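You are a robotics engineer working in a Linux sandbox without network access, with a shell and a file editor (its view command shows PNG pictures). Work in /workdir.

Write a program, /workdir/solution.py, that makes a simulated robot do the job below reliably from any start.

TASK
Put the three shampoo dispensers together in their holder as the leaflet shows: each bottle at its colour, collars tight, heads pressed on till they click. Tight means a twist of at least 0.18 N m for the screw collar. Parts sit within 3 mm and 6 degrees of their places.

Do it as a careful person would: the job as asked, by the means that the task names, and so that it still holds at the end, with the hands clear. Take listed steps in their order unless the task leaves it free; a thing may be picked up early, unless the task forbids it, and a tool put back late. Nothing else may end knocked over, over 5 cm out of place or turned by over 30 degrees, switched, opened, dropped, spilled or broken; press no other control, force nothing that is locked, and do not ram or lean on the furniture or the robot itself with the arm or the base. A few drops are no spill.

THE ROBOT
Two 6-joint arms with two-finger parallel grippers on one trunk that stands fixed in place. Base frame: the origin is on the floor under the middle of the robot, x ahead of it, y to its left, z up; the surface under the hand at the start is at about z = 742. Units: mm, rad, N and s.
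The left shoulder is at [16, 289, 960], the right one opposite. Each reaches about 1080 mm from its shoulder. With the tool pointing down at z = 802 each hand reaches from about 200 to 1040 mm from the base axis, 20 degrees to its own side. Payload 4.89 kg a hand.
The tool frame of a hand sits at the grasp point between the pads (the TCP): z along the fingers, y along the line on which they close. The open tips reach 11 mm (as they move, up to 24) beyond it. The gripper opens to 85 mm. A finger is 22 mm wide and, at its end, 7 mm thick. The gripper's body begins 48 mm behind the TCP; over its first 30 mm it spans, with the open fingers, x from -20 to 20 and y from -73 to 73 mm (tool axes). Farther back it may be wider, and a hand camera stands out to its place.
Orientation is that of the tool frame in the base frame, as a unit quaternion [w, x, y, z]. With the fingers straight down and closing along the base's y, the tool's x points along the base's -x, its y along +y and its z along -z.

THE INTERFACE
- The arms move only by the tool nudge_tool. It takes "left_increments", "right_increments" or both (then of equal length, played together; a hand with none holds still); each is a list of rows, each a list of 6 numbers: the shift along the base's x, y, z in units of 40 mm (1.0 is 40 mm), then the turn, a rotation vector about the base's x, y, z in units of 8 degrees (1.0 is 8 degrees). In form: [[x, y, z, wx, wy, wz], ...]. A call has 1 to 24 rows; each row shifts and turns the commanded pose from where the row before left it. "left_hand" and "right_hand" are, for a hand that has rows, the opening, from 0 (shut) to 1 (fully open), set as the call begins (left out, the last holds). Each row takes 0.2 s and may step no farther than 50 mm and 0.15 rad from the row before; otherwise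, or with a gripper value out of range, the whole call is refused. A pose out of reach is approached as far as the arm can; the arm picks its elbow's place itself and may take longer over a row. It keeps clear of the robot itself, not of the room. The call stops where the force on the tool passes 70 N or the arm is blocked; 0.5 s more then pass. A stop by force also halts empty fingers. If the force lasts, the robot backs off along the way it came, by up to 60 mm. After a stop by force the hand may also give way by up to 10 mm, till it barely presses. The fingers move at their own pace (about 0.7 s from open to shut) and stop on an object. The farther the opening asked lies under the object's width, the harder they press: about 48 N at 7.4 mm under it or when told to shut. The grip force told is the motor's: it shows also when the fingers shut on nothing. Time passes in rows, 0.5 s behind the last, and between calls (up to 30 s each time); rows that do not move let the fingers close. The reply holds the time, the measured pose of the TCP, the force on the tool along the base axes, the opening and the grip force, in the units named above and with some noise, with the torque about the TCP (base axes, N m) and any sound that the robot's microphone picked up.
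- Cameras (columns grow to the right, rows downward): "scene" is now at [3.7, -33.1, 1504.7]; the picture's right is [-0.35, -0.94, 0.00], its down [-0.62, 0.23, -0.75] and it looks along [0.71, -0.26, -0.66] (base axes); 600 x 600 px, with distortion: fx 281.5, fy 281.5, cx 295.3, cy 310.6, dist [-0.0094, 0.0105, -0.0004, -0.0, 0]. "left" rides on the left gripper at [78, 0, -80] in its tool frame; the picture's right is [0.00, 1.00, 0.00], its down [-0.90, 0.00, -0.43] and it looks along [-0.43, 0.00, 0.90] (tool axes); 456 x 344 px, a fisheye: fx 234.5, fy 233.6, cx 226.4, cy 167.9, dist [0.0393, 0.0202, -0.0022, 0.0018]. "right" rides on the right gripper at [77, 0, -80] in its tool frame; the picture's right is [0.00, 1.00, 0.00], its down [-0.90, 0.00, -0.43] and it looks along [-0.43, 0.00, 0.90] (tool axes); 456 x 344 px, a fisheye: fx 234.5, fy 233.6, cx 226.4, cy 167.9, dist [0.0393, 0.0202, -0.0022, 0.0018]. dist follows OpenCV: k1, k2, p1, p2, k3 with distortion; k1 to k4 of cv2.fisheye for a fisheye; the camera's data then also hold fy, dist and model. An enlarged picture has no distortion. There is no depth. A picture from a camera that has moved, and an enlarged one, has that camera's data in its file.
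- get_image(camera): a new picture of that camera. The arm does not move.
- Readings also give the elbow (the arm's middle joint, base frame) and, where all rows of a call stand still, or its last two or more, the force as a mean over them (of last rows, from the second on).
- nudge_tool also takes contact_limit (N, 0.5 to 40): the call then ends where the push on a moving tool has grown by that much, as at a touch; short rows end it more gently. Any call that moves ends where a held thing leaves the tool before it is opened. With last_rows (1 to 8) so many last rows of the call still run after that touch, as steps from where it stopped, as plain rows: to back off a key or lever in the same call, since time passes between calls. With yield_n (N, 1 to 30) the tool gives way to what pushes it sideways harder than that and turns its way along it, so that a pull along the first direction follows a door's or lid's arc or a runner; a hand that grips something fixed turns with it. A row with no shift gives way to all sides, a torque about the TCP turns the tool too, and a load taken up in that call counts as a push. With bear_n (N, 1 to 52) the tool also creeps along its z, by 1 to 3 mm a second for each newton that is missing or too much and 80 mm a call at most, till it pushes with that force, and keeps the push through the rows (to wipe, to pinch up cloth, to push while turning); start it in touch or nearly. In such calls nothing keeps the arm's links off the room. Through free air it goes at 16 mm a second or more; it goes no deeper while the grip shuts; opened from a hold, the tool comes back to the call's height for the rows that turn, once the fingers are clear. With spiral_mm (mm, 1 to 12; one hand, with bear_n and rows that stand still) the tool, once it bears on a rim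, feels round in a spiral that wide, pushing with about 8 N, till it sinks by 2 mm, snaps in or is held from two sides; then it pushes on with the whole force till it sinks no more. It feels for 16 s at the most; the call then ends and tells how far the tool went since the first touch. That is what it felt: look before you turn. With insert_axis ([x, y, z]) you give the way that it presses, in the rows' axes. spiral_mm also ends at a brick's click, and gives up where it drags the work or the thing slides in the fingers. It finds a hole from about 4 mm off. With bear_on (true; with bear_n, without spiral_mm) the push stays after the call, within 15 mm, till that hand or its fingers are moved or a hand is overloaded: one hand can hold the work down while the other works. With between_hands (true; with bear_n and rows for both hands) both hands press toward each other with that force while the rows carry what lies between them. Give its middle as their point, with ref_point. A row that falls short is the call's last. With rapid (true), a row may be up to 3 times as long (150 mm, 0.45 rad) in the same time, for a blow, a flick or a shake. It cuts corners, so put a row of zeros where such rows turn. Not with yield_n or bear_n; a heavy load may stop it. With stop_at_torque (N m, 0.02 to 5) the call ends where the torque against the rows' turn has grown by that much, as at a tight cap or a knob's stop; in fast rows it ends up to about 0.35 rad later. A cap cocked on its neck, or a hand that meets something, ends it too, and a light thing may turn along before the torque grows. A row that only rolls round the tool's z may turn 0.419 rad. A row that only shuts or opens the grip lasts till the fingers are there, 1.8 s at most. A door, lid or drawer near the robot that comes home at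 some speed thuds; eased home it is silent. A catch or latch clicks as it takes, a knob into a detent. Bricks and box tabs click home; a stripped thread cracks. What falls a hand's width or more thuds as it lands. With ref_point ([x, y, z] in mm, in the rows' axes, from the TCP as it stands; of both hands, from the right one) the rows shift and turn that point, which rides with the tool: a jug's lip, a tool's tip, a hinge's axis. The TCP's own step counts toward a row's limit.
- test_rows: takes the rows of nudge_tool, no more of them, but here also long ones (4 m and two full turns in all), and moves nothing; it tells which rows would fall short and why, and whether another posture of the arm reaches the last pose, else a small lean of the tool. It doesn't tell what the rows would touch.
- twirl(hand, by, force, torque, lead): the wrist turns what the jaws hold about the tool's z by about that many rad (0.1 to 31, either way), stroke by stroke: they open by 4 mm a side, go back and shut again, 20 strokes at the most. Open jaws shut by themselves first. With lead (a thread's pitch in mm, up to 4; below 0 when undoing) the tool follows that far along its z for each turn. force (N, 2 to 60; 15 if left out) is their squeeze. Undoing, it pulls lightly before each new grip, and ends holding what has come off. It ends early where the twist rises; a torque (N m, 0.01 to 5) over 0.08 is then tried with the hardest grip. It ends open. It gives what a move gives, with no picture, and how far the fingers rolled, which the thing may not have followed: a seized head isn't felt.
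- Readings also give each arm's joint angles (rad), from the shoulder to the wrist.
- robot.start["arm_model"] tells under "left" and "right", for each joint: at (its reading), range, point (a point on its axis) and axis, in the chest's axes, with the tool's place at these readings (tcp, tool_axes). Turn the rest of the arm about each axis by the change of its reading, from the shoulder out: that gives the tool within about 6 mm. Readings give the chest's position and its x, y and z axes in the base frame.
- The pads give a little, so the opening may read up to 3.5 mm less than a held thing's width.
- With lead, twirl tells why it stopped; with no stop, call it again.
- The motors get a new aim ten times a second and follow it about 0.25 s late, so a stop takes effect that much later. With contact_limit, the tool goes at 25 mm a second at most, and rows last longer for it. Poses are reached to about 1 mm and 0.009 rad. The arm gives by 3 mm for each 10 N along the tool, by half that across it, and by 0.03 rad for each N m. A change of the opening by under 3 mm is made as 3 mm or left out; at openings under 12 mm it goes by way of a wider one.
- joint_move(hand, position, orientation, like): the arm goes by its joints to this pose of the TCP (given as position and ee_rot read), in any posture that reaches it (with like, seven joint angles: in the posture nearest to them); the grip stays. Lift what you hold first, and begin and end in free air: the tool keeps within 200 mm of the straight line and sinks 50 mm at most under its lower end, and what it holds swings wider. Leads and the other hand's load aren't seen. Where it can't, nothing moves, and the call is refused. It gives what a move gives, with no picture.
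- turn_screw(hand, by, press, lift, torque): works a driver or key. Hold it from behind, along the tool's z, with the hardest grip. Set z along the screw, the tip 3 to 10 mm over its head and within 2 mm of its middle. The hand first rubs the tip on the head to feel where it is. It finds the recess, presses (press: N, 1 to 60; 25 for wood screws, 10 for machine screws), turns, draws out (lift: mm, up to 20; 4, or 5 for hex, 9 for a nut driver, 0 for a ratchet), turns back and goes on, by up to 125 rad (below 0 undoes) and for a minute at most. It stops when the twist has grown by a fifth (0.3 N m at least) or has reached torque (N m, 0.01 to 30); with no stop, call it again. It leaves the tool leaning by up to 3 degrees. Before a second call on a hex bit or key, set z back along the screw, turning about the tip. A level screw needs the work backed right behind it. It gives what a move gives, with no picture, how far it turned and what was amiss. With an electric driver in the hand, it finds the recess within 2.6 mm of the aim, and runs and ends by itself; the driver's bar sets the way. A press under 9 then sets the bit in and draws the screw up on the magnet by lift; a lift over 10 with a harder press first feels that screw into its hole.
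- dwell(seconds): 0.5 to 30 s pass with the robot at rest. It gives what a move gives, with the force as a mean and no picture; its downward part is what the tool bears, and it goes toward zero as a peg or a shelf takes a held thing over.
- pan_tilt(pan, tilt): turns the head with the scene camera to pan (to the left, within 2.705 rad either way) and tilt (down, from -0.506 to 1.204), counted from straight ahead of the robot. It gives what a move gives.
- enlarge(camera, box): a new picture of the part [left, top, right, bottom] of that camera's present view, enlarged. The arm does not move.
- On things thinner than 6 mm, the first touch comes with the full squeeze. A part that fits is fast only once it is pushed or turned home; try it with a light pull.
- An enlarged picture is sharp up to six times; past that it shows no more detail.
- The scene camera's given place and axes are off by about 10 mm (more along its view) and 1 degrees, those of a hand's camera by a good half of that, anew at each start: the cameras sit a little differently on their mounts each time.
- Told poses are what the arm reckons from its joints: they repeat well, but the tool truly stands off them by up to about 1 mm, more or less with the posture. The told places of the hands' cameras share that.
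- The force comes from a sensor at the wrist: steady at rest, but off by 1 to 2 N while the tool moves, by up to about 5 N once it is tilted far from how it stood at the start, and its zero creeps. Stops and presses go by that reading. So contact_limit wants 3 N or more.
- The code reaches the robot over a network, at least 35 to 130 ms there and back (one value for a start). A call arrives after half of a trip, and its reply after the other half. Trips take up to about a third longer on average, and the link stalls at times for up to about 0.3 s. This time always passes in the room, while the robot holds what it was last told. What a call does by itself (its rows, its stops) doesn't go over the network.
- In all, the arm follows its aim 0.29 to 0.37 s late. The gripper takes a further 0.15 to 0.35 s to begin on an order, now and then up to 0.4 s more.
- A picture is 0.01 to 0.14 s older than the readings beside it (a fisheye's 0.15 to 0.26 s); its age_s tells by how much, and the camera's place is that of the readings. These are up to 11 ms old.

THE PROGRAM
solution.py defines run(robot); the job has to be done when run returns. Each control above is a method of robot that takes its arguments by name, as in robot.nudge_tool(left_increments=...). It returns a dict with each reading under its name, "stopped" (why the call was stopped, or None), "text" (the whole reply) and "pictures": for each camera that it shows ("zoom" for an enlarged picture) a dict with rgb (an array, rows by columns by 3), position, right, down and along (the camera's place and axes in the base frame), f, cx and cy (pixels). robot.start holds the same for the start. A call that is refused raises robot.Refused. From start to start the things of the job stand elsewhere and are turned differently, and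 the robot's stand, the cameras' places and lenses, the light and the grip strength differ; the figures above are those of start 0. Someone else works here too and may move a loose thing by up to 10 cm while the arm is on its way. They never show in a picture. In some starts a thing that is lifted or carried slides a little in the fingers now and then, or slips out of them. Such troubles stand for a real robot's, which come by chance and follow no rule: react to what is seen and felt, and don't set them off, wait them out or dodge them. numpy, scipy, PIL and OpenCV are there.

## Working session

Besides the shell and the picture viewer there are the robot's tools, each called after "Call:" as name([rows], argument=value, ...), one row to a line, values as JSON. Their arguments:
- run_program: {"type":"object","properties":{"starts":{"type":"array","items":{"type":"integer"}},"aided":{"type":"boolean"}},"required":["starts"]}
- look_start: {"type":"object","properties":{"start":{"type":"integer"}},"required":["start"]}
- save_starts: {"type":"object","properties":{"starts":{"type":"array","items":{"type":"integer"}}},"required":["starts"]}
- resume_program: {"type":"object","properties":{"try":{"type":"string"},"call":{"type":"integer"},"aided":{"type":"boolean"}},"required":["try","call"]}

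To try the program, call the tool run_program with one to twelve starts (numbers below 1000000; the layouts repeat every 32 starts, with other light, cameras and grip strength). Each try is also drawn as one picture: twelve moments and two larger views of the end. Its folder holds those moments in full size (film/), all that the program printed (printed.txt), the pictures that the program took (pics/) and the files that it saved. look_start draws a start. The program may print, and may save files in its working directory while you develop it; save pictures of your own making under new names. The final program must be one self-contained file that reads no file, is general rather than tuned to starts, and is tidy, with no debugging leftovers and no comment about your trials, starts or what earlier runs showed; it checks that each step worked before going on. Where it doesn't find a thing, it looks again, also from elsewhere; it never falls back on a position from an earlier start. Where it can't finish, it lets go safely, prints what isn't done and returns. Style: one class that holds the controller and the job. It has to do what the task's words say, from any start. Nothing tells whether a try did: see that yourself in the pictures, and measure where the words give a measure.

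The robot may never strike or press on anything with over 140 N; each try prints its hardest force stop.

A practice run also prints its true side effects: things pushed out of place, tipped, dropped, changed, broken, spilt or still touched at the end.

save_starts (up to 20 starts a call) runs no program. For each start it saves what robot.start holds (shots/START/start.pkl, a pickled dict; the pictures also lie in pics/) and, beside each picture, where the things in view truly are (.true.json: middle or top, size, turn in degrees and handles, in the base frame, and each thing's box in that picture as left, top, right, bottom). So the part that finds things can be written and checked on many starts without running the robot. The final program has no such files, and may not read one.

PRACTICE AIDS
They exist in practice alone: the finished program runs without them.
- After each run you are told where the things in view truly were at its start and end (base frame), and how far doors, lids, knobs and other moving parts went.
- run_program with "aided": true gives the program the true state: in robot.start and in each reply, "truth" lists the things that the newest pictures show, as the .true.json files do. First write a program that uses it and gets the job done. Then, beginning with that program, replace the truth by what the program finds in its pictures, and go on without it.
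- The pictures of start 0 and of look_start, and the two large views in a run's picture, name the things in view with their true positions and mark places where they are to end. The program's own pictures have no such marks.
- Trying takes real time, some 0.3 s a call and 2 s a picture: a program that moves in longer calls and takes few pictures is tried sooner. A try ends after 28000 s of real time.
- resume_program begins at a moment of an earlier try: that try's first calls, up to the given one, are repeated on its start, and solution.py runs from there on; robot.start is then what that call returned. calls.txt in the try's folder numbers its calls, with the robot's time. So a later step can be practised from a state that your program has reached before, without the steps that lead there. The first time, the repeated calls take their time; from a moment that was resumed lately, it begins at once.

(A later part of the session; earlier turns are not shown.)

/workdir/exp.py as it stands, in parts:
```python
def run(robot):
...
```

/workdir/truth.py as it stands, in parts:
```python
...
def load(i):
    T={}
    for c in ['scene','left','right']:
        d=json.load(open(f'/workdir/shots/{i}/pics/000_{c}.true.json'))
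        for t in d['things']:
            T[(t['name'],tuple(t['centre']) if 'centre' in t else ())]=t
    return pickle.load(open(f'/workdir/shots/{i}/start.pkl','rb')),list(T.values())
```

Call:
run_program(starts=[16,19,9], aided=true)

```text
start 16: the program ran to its end; ended at 173 s after 112 calls; force stops 0; side effects: none; picture: runs/011_start16/film.png
truly, at the start (base frame, mm): bottle holder middle [852.0, 2.0, 758.0], turned -102.0 degrees; pink pump bottle middle [889.0, 286.0, 804.0], turned -74.0 degrees; dip pump middle [890.0, -214.0, 814.0], turned -88.0 degrees; blue pump bottle middle [822.0, 384.0, 804.0], turned -85.0 degrees; dip pump middle [893.0, -289.0, 814.0], turned -88.0 degrees; yellow pump bottle middle [736.0, 259.0, 804.0], turned -69.0 degrees; dip pump middle [897.0, -364.0, 814.0], turned -88.0 degrees; screw collar middle [805.0, -218.0, 751.0], turned 92.0 degrees; pump head middle [720.0, -222.0, 753.0], turned -88.0 degrees; screw collar middle [809.0, -293.0, 751.0], turned 92.0 degrees; pump head middle [723.0, -297.0, 753.0], turned -88.0 degrees; screw collar middle [812.0, -368.0, 751.0], turned 92.0 degrees; pump head middle [726.0, -372.0, 753.0], turned -88.0 degrees; bottle tray middle [794.0, 322.0, 745.0], turned -78.0 degrees; pump tray middle [814.0, -293.0, 768.0], turned -88.0 degrees
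truly, at the end (base frame, mm): bottle holder middle [852.0, 2.0, 758.0], turned -102.0 degrees; pink pump bottle middle [889.0, 286.0, 804.0], turned -74.0 degrees; dip pump middle [890.0, -214.0, 814.0], turned -88.0 degrees; blue pump bottle middle [822.0, 384.0, 804.0], turned -85.0 degrees; dip pump middle [893.0, -289.0, 814.0], turned -88.0 degrees; yellow pump bottle middle [736.0, 259.0, 804.0], turned -69.0 degrees; dip pump middle [897.0, -364.0, 814.0], turned -88.0 degrees; screw collar middle [805.0, -218.0, 751.0], turned 92.0 degrees; pump head middle [720.0, -222.0, 753.0], turned -88.0 degrees; screw collar middle [809.0, -293.0, 751.0], turned 92.0 degrees; pump head middle [723.0, -297.0, 753.0], turned -88.0 degrees; screw collar middle [812.0, -368.0, 751.0], turned 92.0 degrees; pump head middle [726.0, -372.0, 753.0], turned -88.0 degrees; bottle tray middle [794.0, 322.0, 745.0], turned -78.0 degrees; pump tray middle [814.0, -293.0, 768.0], turned -88.0 degrees
[1.5s] pics=[] stopped=None :: time_s: 168.2 | position: [716.1, -285.9, 827.1] | ee_rot: [0.074, 0.496, 0.864, -0.043] | contact_force: [1.5, -0.5, 0.6] | mean force: [1.26, -0.34, 0.29] | ft_torque: [0.08, 0.2, -0.03] | gripper_width: 85.1 | grasp_force: 0.0 | right joints allow a turn about the tool's z of: [1.92, -4.014]
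#110 nudge_tool right {} [1.7s] pics=[] stopped=None :: time_s: 171.7 | position: [698.3, -325.4, 856.8] | ee_rot: [-0.073, 0.894, 0.413, 0.158] | contact_force: [0.1, 0.3, 0.1] | mean force: [0.29, 0.31, 0.21] | ft_torque: [-0.01, 0.04, -0.03] | gripper_width: 85.1 | grasp_force: 0.0 | right joints allow a turn about the tool's z of: [0.873, -5.061]
#112 nudge_tool right {} [0.8s] pics=[] stopped=None :: time_s: 173.3 | position: [662.7, -297.0, 999.6] | ee_rot: [-0.074, 0.892, 0.417, 0.157] | contact_force: [1.0, -0.3, 0.1] | ft_torque: [0.06, 0.16, 0.02] | gripper_width: 85.1 | grasp_force: 0.0 | right joints allow a turn about the tool's z of: [0.873, -5.061]
............................................................................................................................................................................................................................................................................................................................................................................................................................................................................................................................................................................................................................................................................................................................................................................................................................................................................................................................................................................................................................................................................................................................................................................................................................................................................................................................................................................................................................................................................................................................................................

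start 19: the program ran to its end; ended at 179 s after 112 calls; force stops 0; side effects: none; picture: runs/011_start19/film.png
truly, at the start (base frame, mm): bottle holder middle [831.0, -14.0, 762.0], turned -101.0 degrees; pink pump bottle middle [910.0, 250.0, 808.0], turned -83.0 degrees; dip pump middle [890.0, -232.0, 818.0], turned -93.0 degrees; blue pump bottle middle [861.0, 358.0, 808.0], turned -94.0 degrees; dip pump middle [886.0, -307.0, 818.0], turned -93.0 degrees; yellow pump bottle middle [755.0, 249.0, 808.0], turned -78.0 degrees; dip pump middle [882.0, -382.0, 818.0], turned -93.0 degrees; screw collar middle [805.0, -228.0, 755.0], turned 87.0 degrees; pump head middle [720.0, -223.0, 757.0], turned -93.0 degrees; screw collar middle [801.0, -303.0, 755.0], turned 87.0 degrees; pump head middle [716.0, -298.0, 757.0], turned -93.0 degrees; screw collar middle [797.0, -378.0, 755.0], turned 87.0 degrees; pump head middle [712.0, -373.0, 757.0], turned -93.0 degrees; pump tray middle [806.0, -303.0, 771.0], turned -93.0 degrees; bottle tray middle [823.0, 302.0, 749.0], turned -87.0 degrees
truly, at the end (base frame, mm): bottle holder middle [831.0, -14.0, 762.0], turned -101.0 degrees; pink pump bottle middle [910.0, 250.0, 808.0], turned -83.0 degrees; dip pump middle [890.0, -232.0, 818.0], turned -93.0 degrees; blue pump bottle middle [861.0, 358.0, 808.0], turned -94.0 degrees; dip pump middle [886.0, -307.0, 818.0], turned -93.0 degrees; yellow pump bottle middle [755.0, 249.0, 808.0], turned -78.0 degrees; dip pump middle [882.0, -382.0, 818.0], turned -93.0 degrees; screw collar middle [805.0, -228.0, 755.0], turned 87.0 degrees; pump head middle [720.0, -223.0, 757.0], turned -93.0 degrees; screw collar middle [801.0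, -303.0, 755.0], turned 87.0 degrees; pump head middle [716.0, -298.0, 757.0], turned -93.0 degrees; screw collar middle [797.0, -378.0, 755.0], turned 87.0 degrees; pump head middle [712.0, -373.0, 757.0], turned -93.0 degrees; bottle tray middle [823.0, 302.0, 749.0], turned -87.0 degrees; pump tray middle [806.0, -303.0, 771.0], turned -93.0 degrees
5s] pics=[] stopped=None :: time_s: 173.6 | position: [709.6, -286.7, 831.0] | ee_rot: [0.074, 0.497, 0.864, -0.044] | contact_force: [0.1, -0.4, 0.2] | mean force: [-0.07, -0.43, 0.15] | ft_torque: [0.04, 0.01, 0.02] | gripper_width: 85.3 | grasp_force: 0.1 | right joints allow a turn about the tool's z of: [1.92, -4.014]
#110 nudge_tool right {} [1.7s] pics=[] stopped=None :: time_s: 177.1 | position: [692.1, -326.1, 860.5] | ee_rot: [-0.076, 0.893, 0.415, 0.156] | contact_force: [0.1, 0.7, -0.5] | mean force: [0.27, 0.62, -0.47] | ft_torque: [-0.1, -0.01, 0.01] | gripper_width: 85.3 | grasp_force: 0.1 | right joints allow a turn about the tool's z of: [0.873, -5.061]
#112 nudge_tool right {} [0.8s] pics=[] stopped=None :: time_s: 178.8 | position: [655.5, -298.2, 1000.1] | ee_rot: [-0.074, 0.893, 0.415, 0.158] | contact_force: [0.5, 0.0, -1.0] | ft_torque: [0.03, 0.02, 0.06] | gripper_width: 85.3 | grasp_force: 0.0 | right joints allow a turn about the tool's z of: [0.873, -5.061]
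............................................................................................................................................................................................................................................................................................................................................................................................................................................................................................................................................................................................................................................................................................................................................................................................................................................................................................................................................................................................................................................................................................................................................................................................................................................................................................................................................................................................................................................................................................................................................................

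start 9: the program ran to its end; ended at 170 s after 112 calls; force stops 0; side effects: none; picture: runs/011_start9/film.png
truly, at the start (base frame, mm): bottle holder middle [806.0, 114.0, 753.0], turned -98.0 degrees; pink pump bottle middle [953.0, 328.0, 799.0], turned -101.0 degrees; dip pump middle [848.0, -111.0, 809.0], turned -103.0 degrees; blue pump bottle middle [938.0, 446.0, 799.0], turned -112.0 degrees; dip pump middle [832.0, -184.0, 809.0], turned -103.0 degrees; yellow pump bottle middle [805.0, 373.0, 799.0], turned -96.0 degrees; dip pump middle [815.0, -257.0, 809.0], turned -103.0 degrees; screw collar middle [765.0, -92.0, 746.0], turned 77.0 degrees; pump head middle [681.0, -73.0, 748.0], turned -103.0 degrees; screw collar middle [749.0, -165.0, 746.0], turned 77.0 degrees; pump head middle [665.0, -147.0, 748.0], turned -103.0 degrees; screw collar middle [732.0, -238.0, 746.0], turned 77.0 degrees; pump head middle [649.0, -220.0, 748.0], turned -103.0 degrees; pump tray middle [754.0, -166.0, 762.0], turned -103.0 degrees
truly, at the end (base frame, mm): bottle holder middle [806.0, 114.0, 753.0], turned -98.0 degrees; pink pump bottle middle [953.0, 328.0, 799.0], turned -101.0 degrees; dip pump middle [848.0, -111.0, 809.0], turned -103.0 degrees; blue pump bottle middle [938.0, 446.0, 799.0], turned -112.0 degrees; dip pump middle [832.0, -184.0, 809.0], turned -103.0 degrees; yellow pump bottle middle [805.0, 373.0, 799.0], turned -96.0 degrees; dip pump middle [815.0, -257.0, 809.0], turned -103.0 degrees; screw collar middle [765.0, -92.0, 746.0], turned 77.0 degrees; pump head middle [681.0, -73.0, 748.0], turned -103.0 degrees; screw collar middle [749.0, -165.0, 746.0], turned 77.0 degrees; pump head middle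 [665.0, -147.0, 748.0], turned -103.0 degrees; screw collar middle [732.0, -238.0, 746.0], turned 77.0 degrees; pump head middle [649.0, -220.0, 748.0], turned -103.0 degrees; bottle tray middle [885.0, 403.0, 740.0], turned -105.0 degrees; pump tray middle [754.0, -166.0, 762.0], turned -103.0 degrees
 stopped=None :: time_s: 165.6 | position: [658.4, -135.2, 822.5] | ee_rot: [0.074, 0.498, 0.863, -0.042] | contact_force: [-0.3, -0.7, -0.2] | mean force: [-0.07, -0.85, -0.29] | ft_torque: [0.08, -0.03, 0.04] | gripper_width: 85.2 | grasp_force: 0.1 | right joints allow a turn about the tool's z of: [1.571, -4.363]
#110 nudge_tool right {} [1.7s] pics=[] stopped=None :: time_s: 168.9 | position: [641.0, -176.2, 850.5] | ee_rot: [-0.075, 0.893, 0.416, 0.156] | contact_force: [-0.1, 1.1, -0.2] | mean force: [-0.21, 0.88, -0.08] | ft_torque: [-0.09, -0.01, -0.03] | gripper_width: 85.2 | grasp_force: 0.0 | right joints allow a turn about the tool's z of: [0.524, -5.411]
#112 nudge_tool right {} [0.8s] pics=[] stopped=None :: time_s: 170.5 | position: [605.5, -147.1, 1000.6] | ee_rot: [-0.074, 0.893, 0.415, 0.158] | contact_force: [0.1, 0.3, -1.0] | ft_torque: [0.07, -0.01, -0.02] | gripper_width: 85.2 | grasp_force: 0.0 | right joints allow a turn about the tool's z of: [0.524, -5.411]
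............................................................................................................................................................................................................................................................................................................................................................................................................................................................................................................................................................................................................................................................................................................................................................................................................................................................................................................................................................................................................................................................................................................................................................................................................................................................................................................................................................................................................................................................................................................................................................
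```

```bash
cd /workdir
python3 -c "
import pickle,cv2,numpy as np
out,T=pickle.load(open('runs/011_start9/data.pkl','rb'))
print(out[0]['keys'])
for o in out[:3]+out[20:23]: print(o['tag'],o['c'],o['s'],{k:v for k,v in o['pic'].items() if k in('f','cx','cy','age_s')})
ims=[cv2.resize(o['pic']['rgb'][:,:,::-1],(200,200),interpolation=cv2.INTER_AREA) for o in out]
print(len(ims))
while len(ims)%10: ims.append(ims[0]*0)
cv2.imwrite('v/m.png',np.vstack([np.hstack(ims[i:i+10]) for i in range(0,len(ims),10)]))
"
```

```text
['stopped', 'text', '1.80 times; it has an f, cx and cy of its own', 'truth', 'pictures']
holder [225.53812295 126.94976499] 105.0947944717165 {'f': 421.3, 'cx': 231.2, 'cy': 325.2, 'age_s': 0.244}
holder [226.3750437  126.45154694] 105.23782627808835 {'f': 421.3, 'cx': 228.8, 'cy': 326.1, 'age_s': 0.235}
holder [225.80680638 126.46015911] 104.87596982143187 {'f': 421.3, 'cx': 231.2, 'cy': 326.2, 'age_s': 0.231}
yellow pump bottle [227.06360484 173.83373529] 62.87769859640259 {'f': 808.9, 'cx': 227.3, 'cy': 208.5, 'age_s': 0.227}
yellow pump bottle [225.97384743 170.9753636 ] 61.045739350094536 {'f': 830.0, 'cx': 231.3, 'cy': 217.8, 'age_s': 0.228}
yellow pump bottle [225.95824348 130.64739244] 91.84318431599256 {'f': 505.9, 'cx': 230.2, 'cy': 328.0, 'age_s': 0.222}
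52
```

View /workdir/v/m.png

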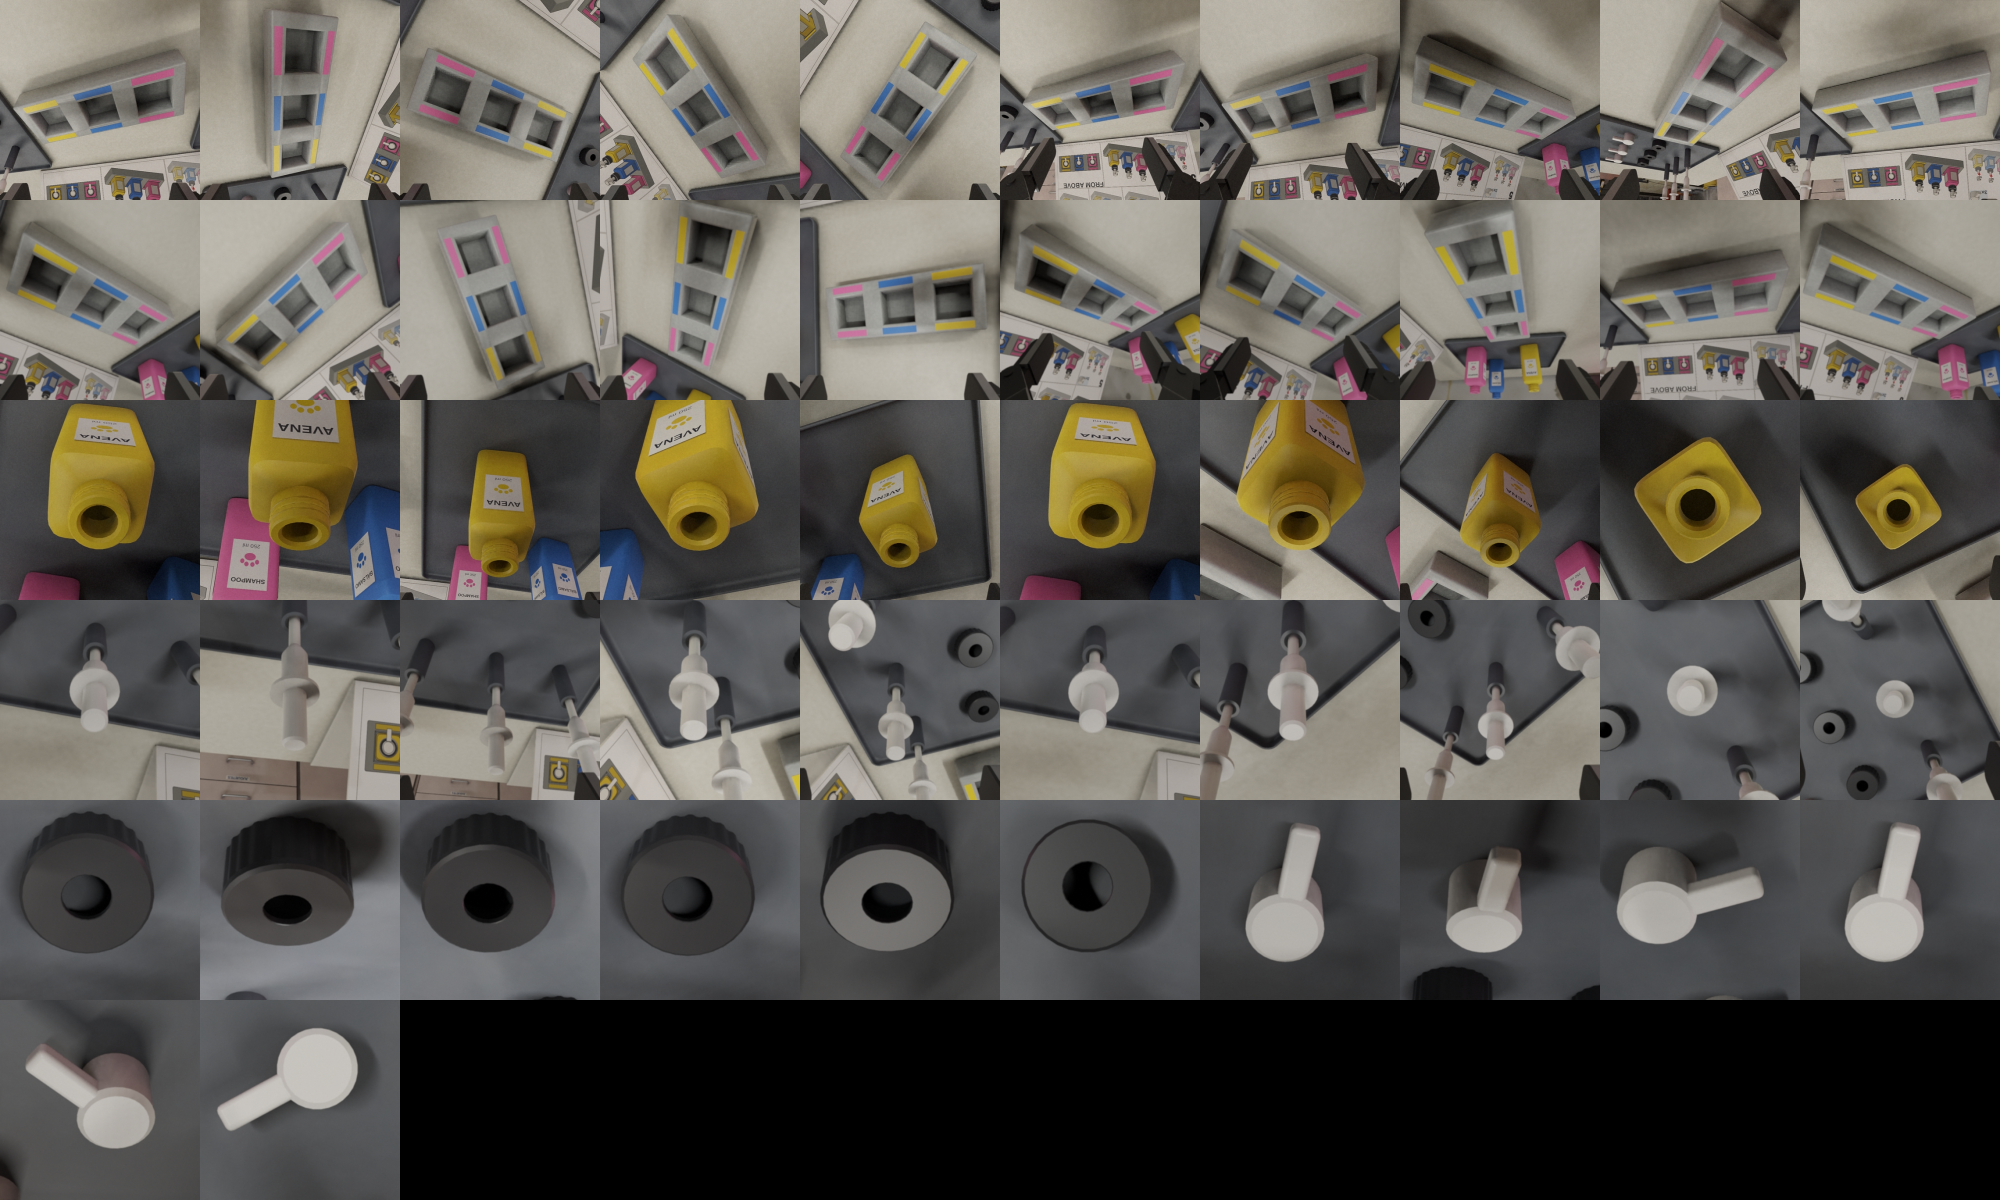

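```bash
cd /workdir && cat > cal0.py <<'E'
import pickle,cv2,numpy as np,sys
from scipy.spatial.transform import Rotation as Rot
from scipy.optimize import least_squares
from scipy.ndimage import map_coordinates
def rv(w): return Rot.from_rotvec(w).as_matrix()
def cam(p,e):
    A=Rot.from_matrix(np.array([p['right'],p['down'],p['along']])).as_matrix()
    return p['position']+A.T@e[:3], rv(e[3:6])@A, p['f']*(1+(e[6] if len(e)>6 else 0)), np.array([p['cx'],p['cy']])
def proj(c,X):
    Y=(X-c[0])@c[1].T; return Y[:,:2]/Y[:,2:]*c[2]+c[3]
def stripes(dim):
    pitch,L,y0,y1=dim; P=[];Tn=[]
    for k in(-1,0,1):
        for s in(-1,1):
            for t in np.linspace(-.42,.42,12):
                for y in(y0,y1): P.append([k*pitch+t*L,s*y,0]);Tn.append([1,0,0])
            for t in(.3,.5,.7):
                for x in(-.5,.5): P.append([k*pitch+x*L,s*(y0+t*(y1-y0)),0]);Tn.append([0,1,0])
    return np.array(P,float),np.array(Tn,float)
def chroma(rgb):
    f=rgb.astype(np.float32); return cv2.GaussianBlur(f.max(2)-f.min(2),(0,0),1.0)
def solve(run,h,verbose=True,FREE=True):
    out,T=pickle.load(open(run+'/data.pkl','rb'))
    V=[o for o in out if o['tag']=='holder' and o['hand']==h]
    K=[t for t in T if t['name']=='bottle holder'][0]
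    x=np.r_[np.zeros(7),K['centre'][:2],K['centre'][2]+20,np.radians(K['yaw']),80,52,30,41]
    W=lambda x,P:P@rv([0,0,x[10]]).T+x[7:10]
    cen=np.array([[k*80,s*35.5,0] for k in(-1,0,1) for s in(-1,1)],float)
    obs=[]
    for o in V:
        ch=chroma(o['pic']['rgb']); n,l,st,ce=cv2.connectedComponentsWithStats((ch>50).astype(np.uint8)); ce=ce[1:][st[1:,4]>80]
        u=proj(cam(o['pic'],x[:7]),W(x,cen)); obs.append(ce[np.linalg.norm(u[:,None]-ce,axis=2).argmin(1)])
    idx=[0,1,2,3,4,5,7,8,9,10]
    def put(y,idx): z=x.copy(); z[idx]=y; return z
    x=put(least_squares(lambda y:np.concatenate([(proj(cam(o['pic'],put(y,idx)[:7]),W(put(y,idx),cen))-b).ravel() for o,b in zip(V,obs)]),x[idx],loss='cauchy',f_scale=3).x,idx)
    if FREE: idx=idx+[6,11,12,13,14]
    else: idx=idx+[12,13,14]
    for R in(5,3,2,2):
        obs=[]
        for o in V:
            ch=chroma(o['pic']['rgb']);c=cam(o['pic'],x[:7]);P,Tn=stripes(x[11:]);u=proj(c,W(x,P));t=proj(c,W(x,P+Tn*.1))-u;n=t[:,::-1]*[1,-1];n/=np.linalg.norm(n,axis=1)[:,None]
            s=np.arange(-R,R+.01,.1);S=lambda s:map_coordinates(ch,(u[:,None]+n[:,None]*s[None,:,None]).transpose(2,0,1)[::-1],order=3,mode='nearest')
            g=np.abs(S(s+.5)-S(s-.5));k=g.argmax(1);ok=(g.max(1)>8)&(k>0)&(k<len(s)-1)
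            obs.append((u+n*s[k][:,None],n,ok))
        def res(y,split=False):
            z=put(y,idx);P=W(z,stripes(z[11:])[0]);r=[((proj(cam(o['pic'],z[:7]),P)-q)*n).sum(1)[ok] for o,(q,n,ok) in zip(V,obs)]
            return r if split else np.concatenate(r)
        x=put(least_squares(res,x[idx],loss='cauchy',f_scale=.5).x,idx)
    if verbose: print(run[-7:],h,'t',x[:3].round(2),'w',np.degrees(x[3:6]).round(2),'f %.4f'%x[6],'holder',(x[7:10]-K['centre']).round(1),np.degrees(x[10]).round(1)-K['yaw'],'dim',x[11:].round(2),'\n     rms',[round(float(np.median(abs(r))*1.48),2) for r in res(x[idx],True)])
    return x
if __name__=='__main__':
    E={}
    for s in(16,19,9):
        for h in('left','right'):
            solve(f'runs/011_start{s}',h)
            E[s,h]=solve(f'runs/011_start{s}',h,FREE=False)[:6]
    pickle.dump(E,open('cal.pkl','wb'))
E
python3 cal0.py
```

```text
start16 left t [-3.51 -0.51 -3.3 ] w [ 0.11 -0.18  0.31] f -0.0012 holder [-0.  -0.5 20.8] 0.29999999999999716 dim [82.2  53.81 31.26 40.99] 
     rms [0.29, 0.3, 0.29, 0.29, 0.15, 0.29, 0.29, 0.22, 0.29, 0.15]
start16 left t [-3.25 -0.38  2.82] w [-0.11 -0.14  0.33] f 0.0000 holder [-0.1 -0.4 21. ] 0.29999999999999716 dim [80.   52.4  30.51 39.99] 
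     rms [0.44, 0.3, 0.3, 0.29, 0.29, 0.74, 0.45, 0.29, 0.3, 0.29]
start16 right t [-1.47  4.88 10.66] w [ 0.15  0.48 -0.01] f -0.0000 holder [-0.1 -0.3 19.9] 0.29999999999999716 dim [82.32 54.12 31.13 41.1 ] 
     rms [0.37, 0.29, 0.15, 0.15, 0.15, 0.29, 0.15, 0.29, 0.3, 0.73]
start16 right t [-1.72  4.42 17.43] w [-0.02  0.41  0.07] f 0.0000 holder [-0.1 -0.4 19.9] 0.4000000000000057 dim [80.   52.67 30.32 40.04] 
     rms [0.52, 0.3, 0.3, 0.3, 0.3, 1.26, 0.74, 0.3, 0.15, 0.44]
start19 left t [ 2.46 -0.28 -1.64] w [ 0.46  0.33 -0.12] f -0.0003 holder [ 0.7  0.9 20.5] 0.09999999999999432 dim [82.46 54.28 31.16 41.24] 
     rms [0.44, 0.29, 0.15, 0.15, 0.15, 0.15, 0.3, 0.15, 0.44, 0.15]
start19 left t [ 2.12 -0.07  5.5 ] w [ 0.2   0.28 -0.13] f 0.0000 holder [ 0.5  1.  20.9] 0.0 dim [80.   52.75 30.3  40.09] 
     rms [0.59, 0.15, 0.3, 0.15, 0.29, 0.89, 0.44, 0.3, 0.45, 0.3]
start19 right t [-2.42 -1.46  5.28] w [ 0.47 -0.08  0.24] f -0.0004 holder [-0.1  0.3 20.3] 0.09999999999999432 dim [82.13 54.06 31.05 41.04] 
     rms [0.59, 0.15, 0.15, 0.15, 0.15, 0.29, 0.15, 0.3, 0.15, 0.45]
start19 right t [-2.57 -1.66 11.56] w [ 0.31 -0.13  0.27] f 0.0000 holder [-0.2  0.2 20.4] 0.09999999999999432 dim [80.   52.7  30.3  40.05] 
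     rms [0.74, 0.15, 0.29, 0.15, 0.29, 1.33, 0.74, 0.15, 0.29, 0.44]
_start9 left t [ 0.68 -0.23  1.56] w [-0.44 -0.05 -0.18] f -0.0059 holder [ 0.5 -0.7 20.2] -0.29999999999999716 dim [82.52 54.25 31.22 41.22] 
     rms [0.3, 0.15, 0.15, 0.15, 0.15, 0.15, 0.15, 0.15, 0.75, 0.15]
_start9 left t [1.11 0.22 7.53] w [-0.75  0.03 -0.17] f 0.0000 holder [ 0.3 -0.6 20.7] -0.29999999999999716 dim [80.   52.64 30.29 40.01] 
     rms [0.59, 0.15, 0.29, 0.15, 0.15, 0.88, 0.59, 0.3, 0.74, 0.29]
_start9 right t [3.85 5.43 0.68] w [-0.19  0.06 -0.93] f -0.0001 holder [ 0.6 -0.2 20.4] -0.29999999999999716 dim [82.23 54.02 31.13 41.02] 
     rms [0.29, 0.15, 0.15, 0.15, 0.15, 0.29, 0.15, 0.15, 0.29, 0.15]
_start9 right t [3.66 5.42 7.1 ] w [-0.42  0.03 -0.91] f 0.0000 holder [ 0.6 -0.3 20.5] -0.29999999999999716 dim [80.   52.61 30.37 40.02] 
     rms [0.37, 0.15, 0.29, 0.29, 0.29, 0.59, 0.6, 0.29, 0.3, 0.3]
```

```bash
cd /workdir && sed -i 's/80,52,30,41\]/82,54,31,41]/; s/k\*80,s\*35.5/k*82,s*36/; s/else: idx=idx+\[12,13,14\]/else: pass/' cal0.py && python3 cal0.py | grep "f 0.0000.*82\.  *54\. " 
cat > ortho.py <<'E'
# draw side/top metric overlays to read off dimensions
import pickle,cv2,numpy as np,sys
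from cal0 import *
E=pickle.load(open('cal.pkl','rb'))
s=16
out,T=pickle.load(open(f'runs/011_start{s}/data.pkl','rb'))
def side(o,ax,z0,zr,rr,sc):
    c=cam(o['pic'],E[s,o['hand']]); d=ax-c[0][:2]; d/=np.linalg.norm(d); e=np.array([d[1],-d[0]])
    r,z=np.meshgrid(np.arange(-rr,rr,1/sc),np.arange(zr[1],zr[0],-1/sc))
    X=np.c_[ax[0]+r.ravel()*e[0],ax[1]+r.ravel()*e[1],z0+z.ravel()]
    u=proj(c,X).astype(np.float32).reshape(*r.shape,2)
    im=cv2.remap(o['pic']['rgb'][:,:,::-1].copy(),u[...,0],u[...,1],cv2.INTER_CUBIC)
    for zz in range(int(np.ceil(zr[0]/5)*5),zr[1],5):
        y=int((zr[1]-zz)*sc); cv2.line(im,(0,y),(25,y),(0,0,255),1); im[y,::6]=(0,0,255); cv2.putText(im,str(zz),(0,y-2),0,.4,(0,255,255),1)
    for x in range(-rr//5*5,rr,5):
        if x>-rr: im[::6,int((x+rr)*sc)]=(0,255,0)
    return im
P=[o for o in out if o['tag']=='dip pump'];B=[o for o in out if 'bottle' in o['tag']]
a=side(P[2],P[0]['X'][:2],742,(20,150),25,8);b=side(B[2],B[0]['X'][:2],742,(0,130),40,8)
cv2.imwrite('v/m.png',np.hstack([a,b]))
E
python3 ortho.py
```

```text
start16 left t [-3.53 -0.46 -3.08] w [ 0.09 -0.18  0.31] f 0.0000 holder [-0.1 -0.5 20.8] 0.29999999999999716 dim [82. 54. 31. 41.] 
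start16 right t [-1.54  4.84 11.48] w [0.13 0.46 0.02] f 0.0000 holder [-0.1 -0.3 19.9] 0.29999999999999716 dim [82. 54. 31. 41.] 
start19 left t [ 2.45 -0.21 -0.34] w [ 0.41  0.34 -0.13] f 0.0000 holder [ 0.6  1.  20.6] 0.0 dim [82. 54. 31. 41.] 
start19 right t [-2.43 -1.45  5.54] w [ 0.46 -0.08  0.25] f 0.0000 holder [-0.1  0.2 20.3] 0.09999999999999432 dim [82. 54. 31. 41.] 
_start9 left t [0.81 0.08 1.57] w [-0.54 -0.03 -0.18] f 0.0000 holder [ 0.5 -0.6 20.3] -0.29999999999999716 dim [82. 54. 31. 41.] 
_start9 right t [3.81 5.42 1.18] w [-0.21  0.05 -0.91] f 0.0000 holder [ 0.6 -0.2 20.4] -0.29999999999999716 dim [82. 54. 31. 41.] Traceback (most recent call last):
  File "/workdir/ortho.py", line 19, in <module>
    a=side(P[2],P[0]['X'][:2],742,(20,150),25,8);b=side(B[2],B[0]['X'][:2],742,(0,130),40,8)
  File "/workdir/ortho.py", line 14, in side
    y=int((zr[1]-zz)*sc); cv2.line(im,(0,y),(25,y),(0,0,255),1); im[y,::6]=(0,0,255); cv2.putText(im,str(zz),(0,y-2),0,.4,(0,255,255),1)
                                                                 ~~^^^^^^^
IndexError: index 1040 is out of bounds for axis 0 with size 1040
```

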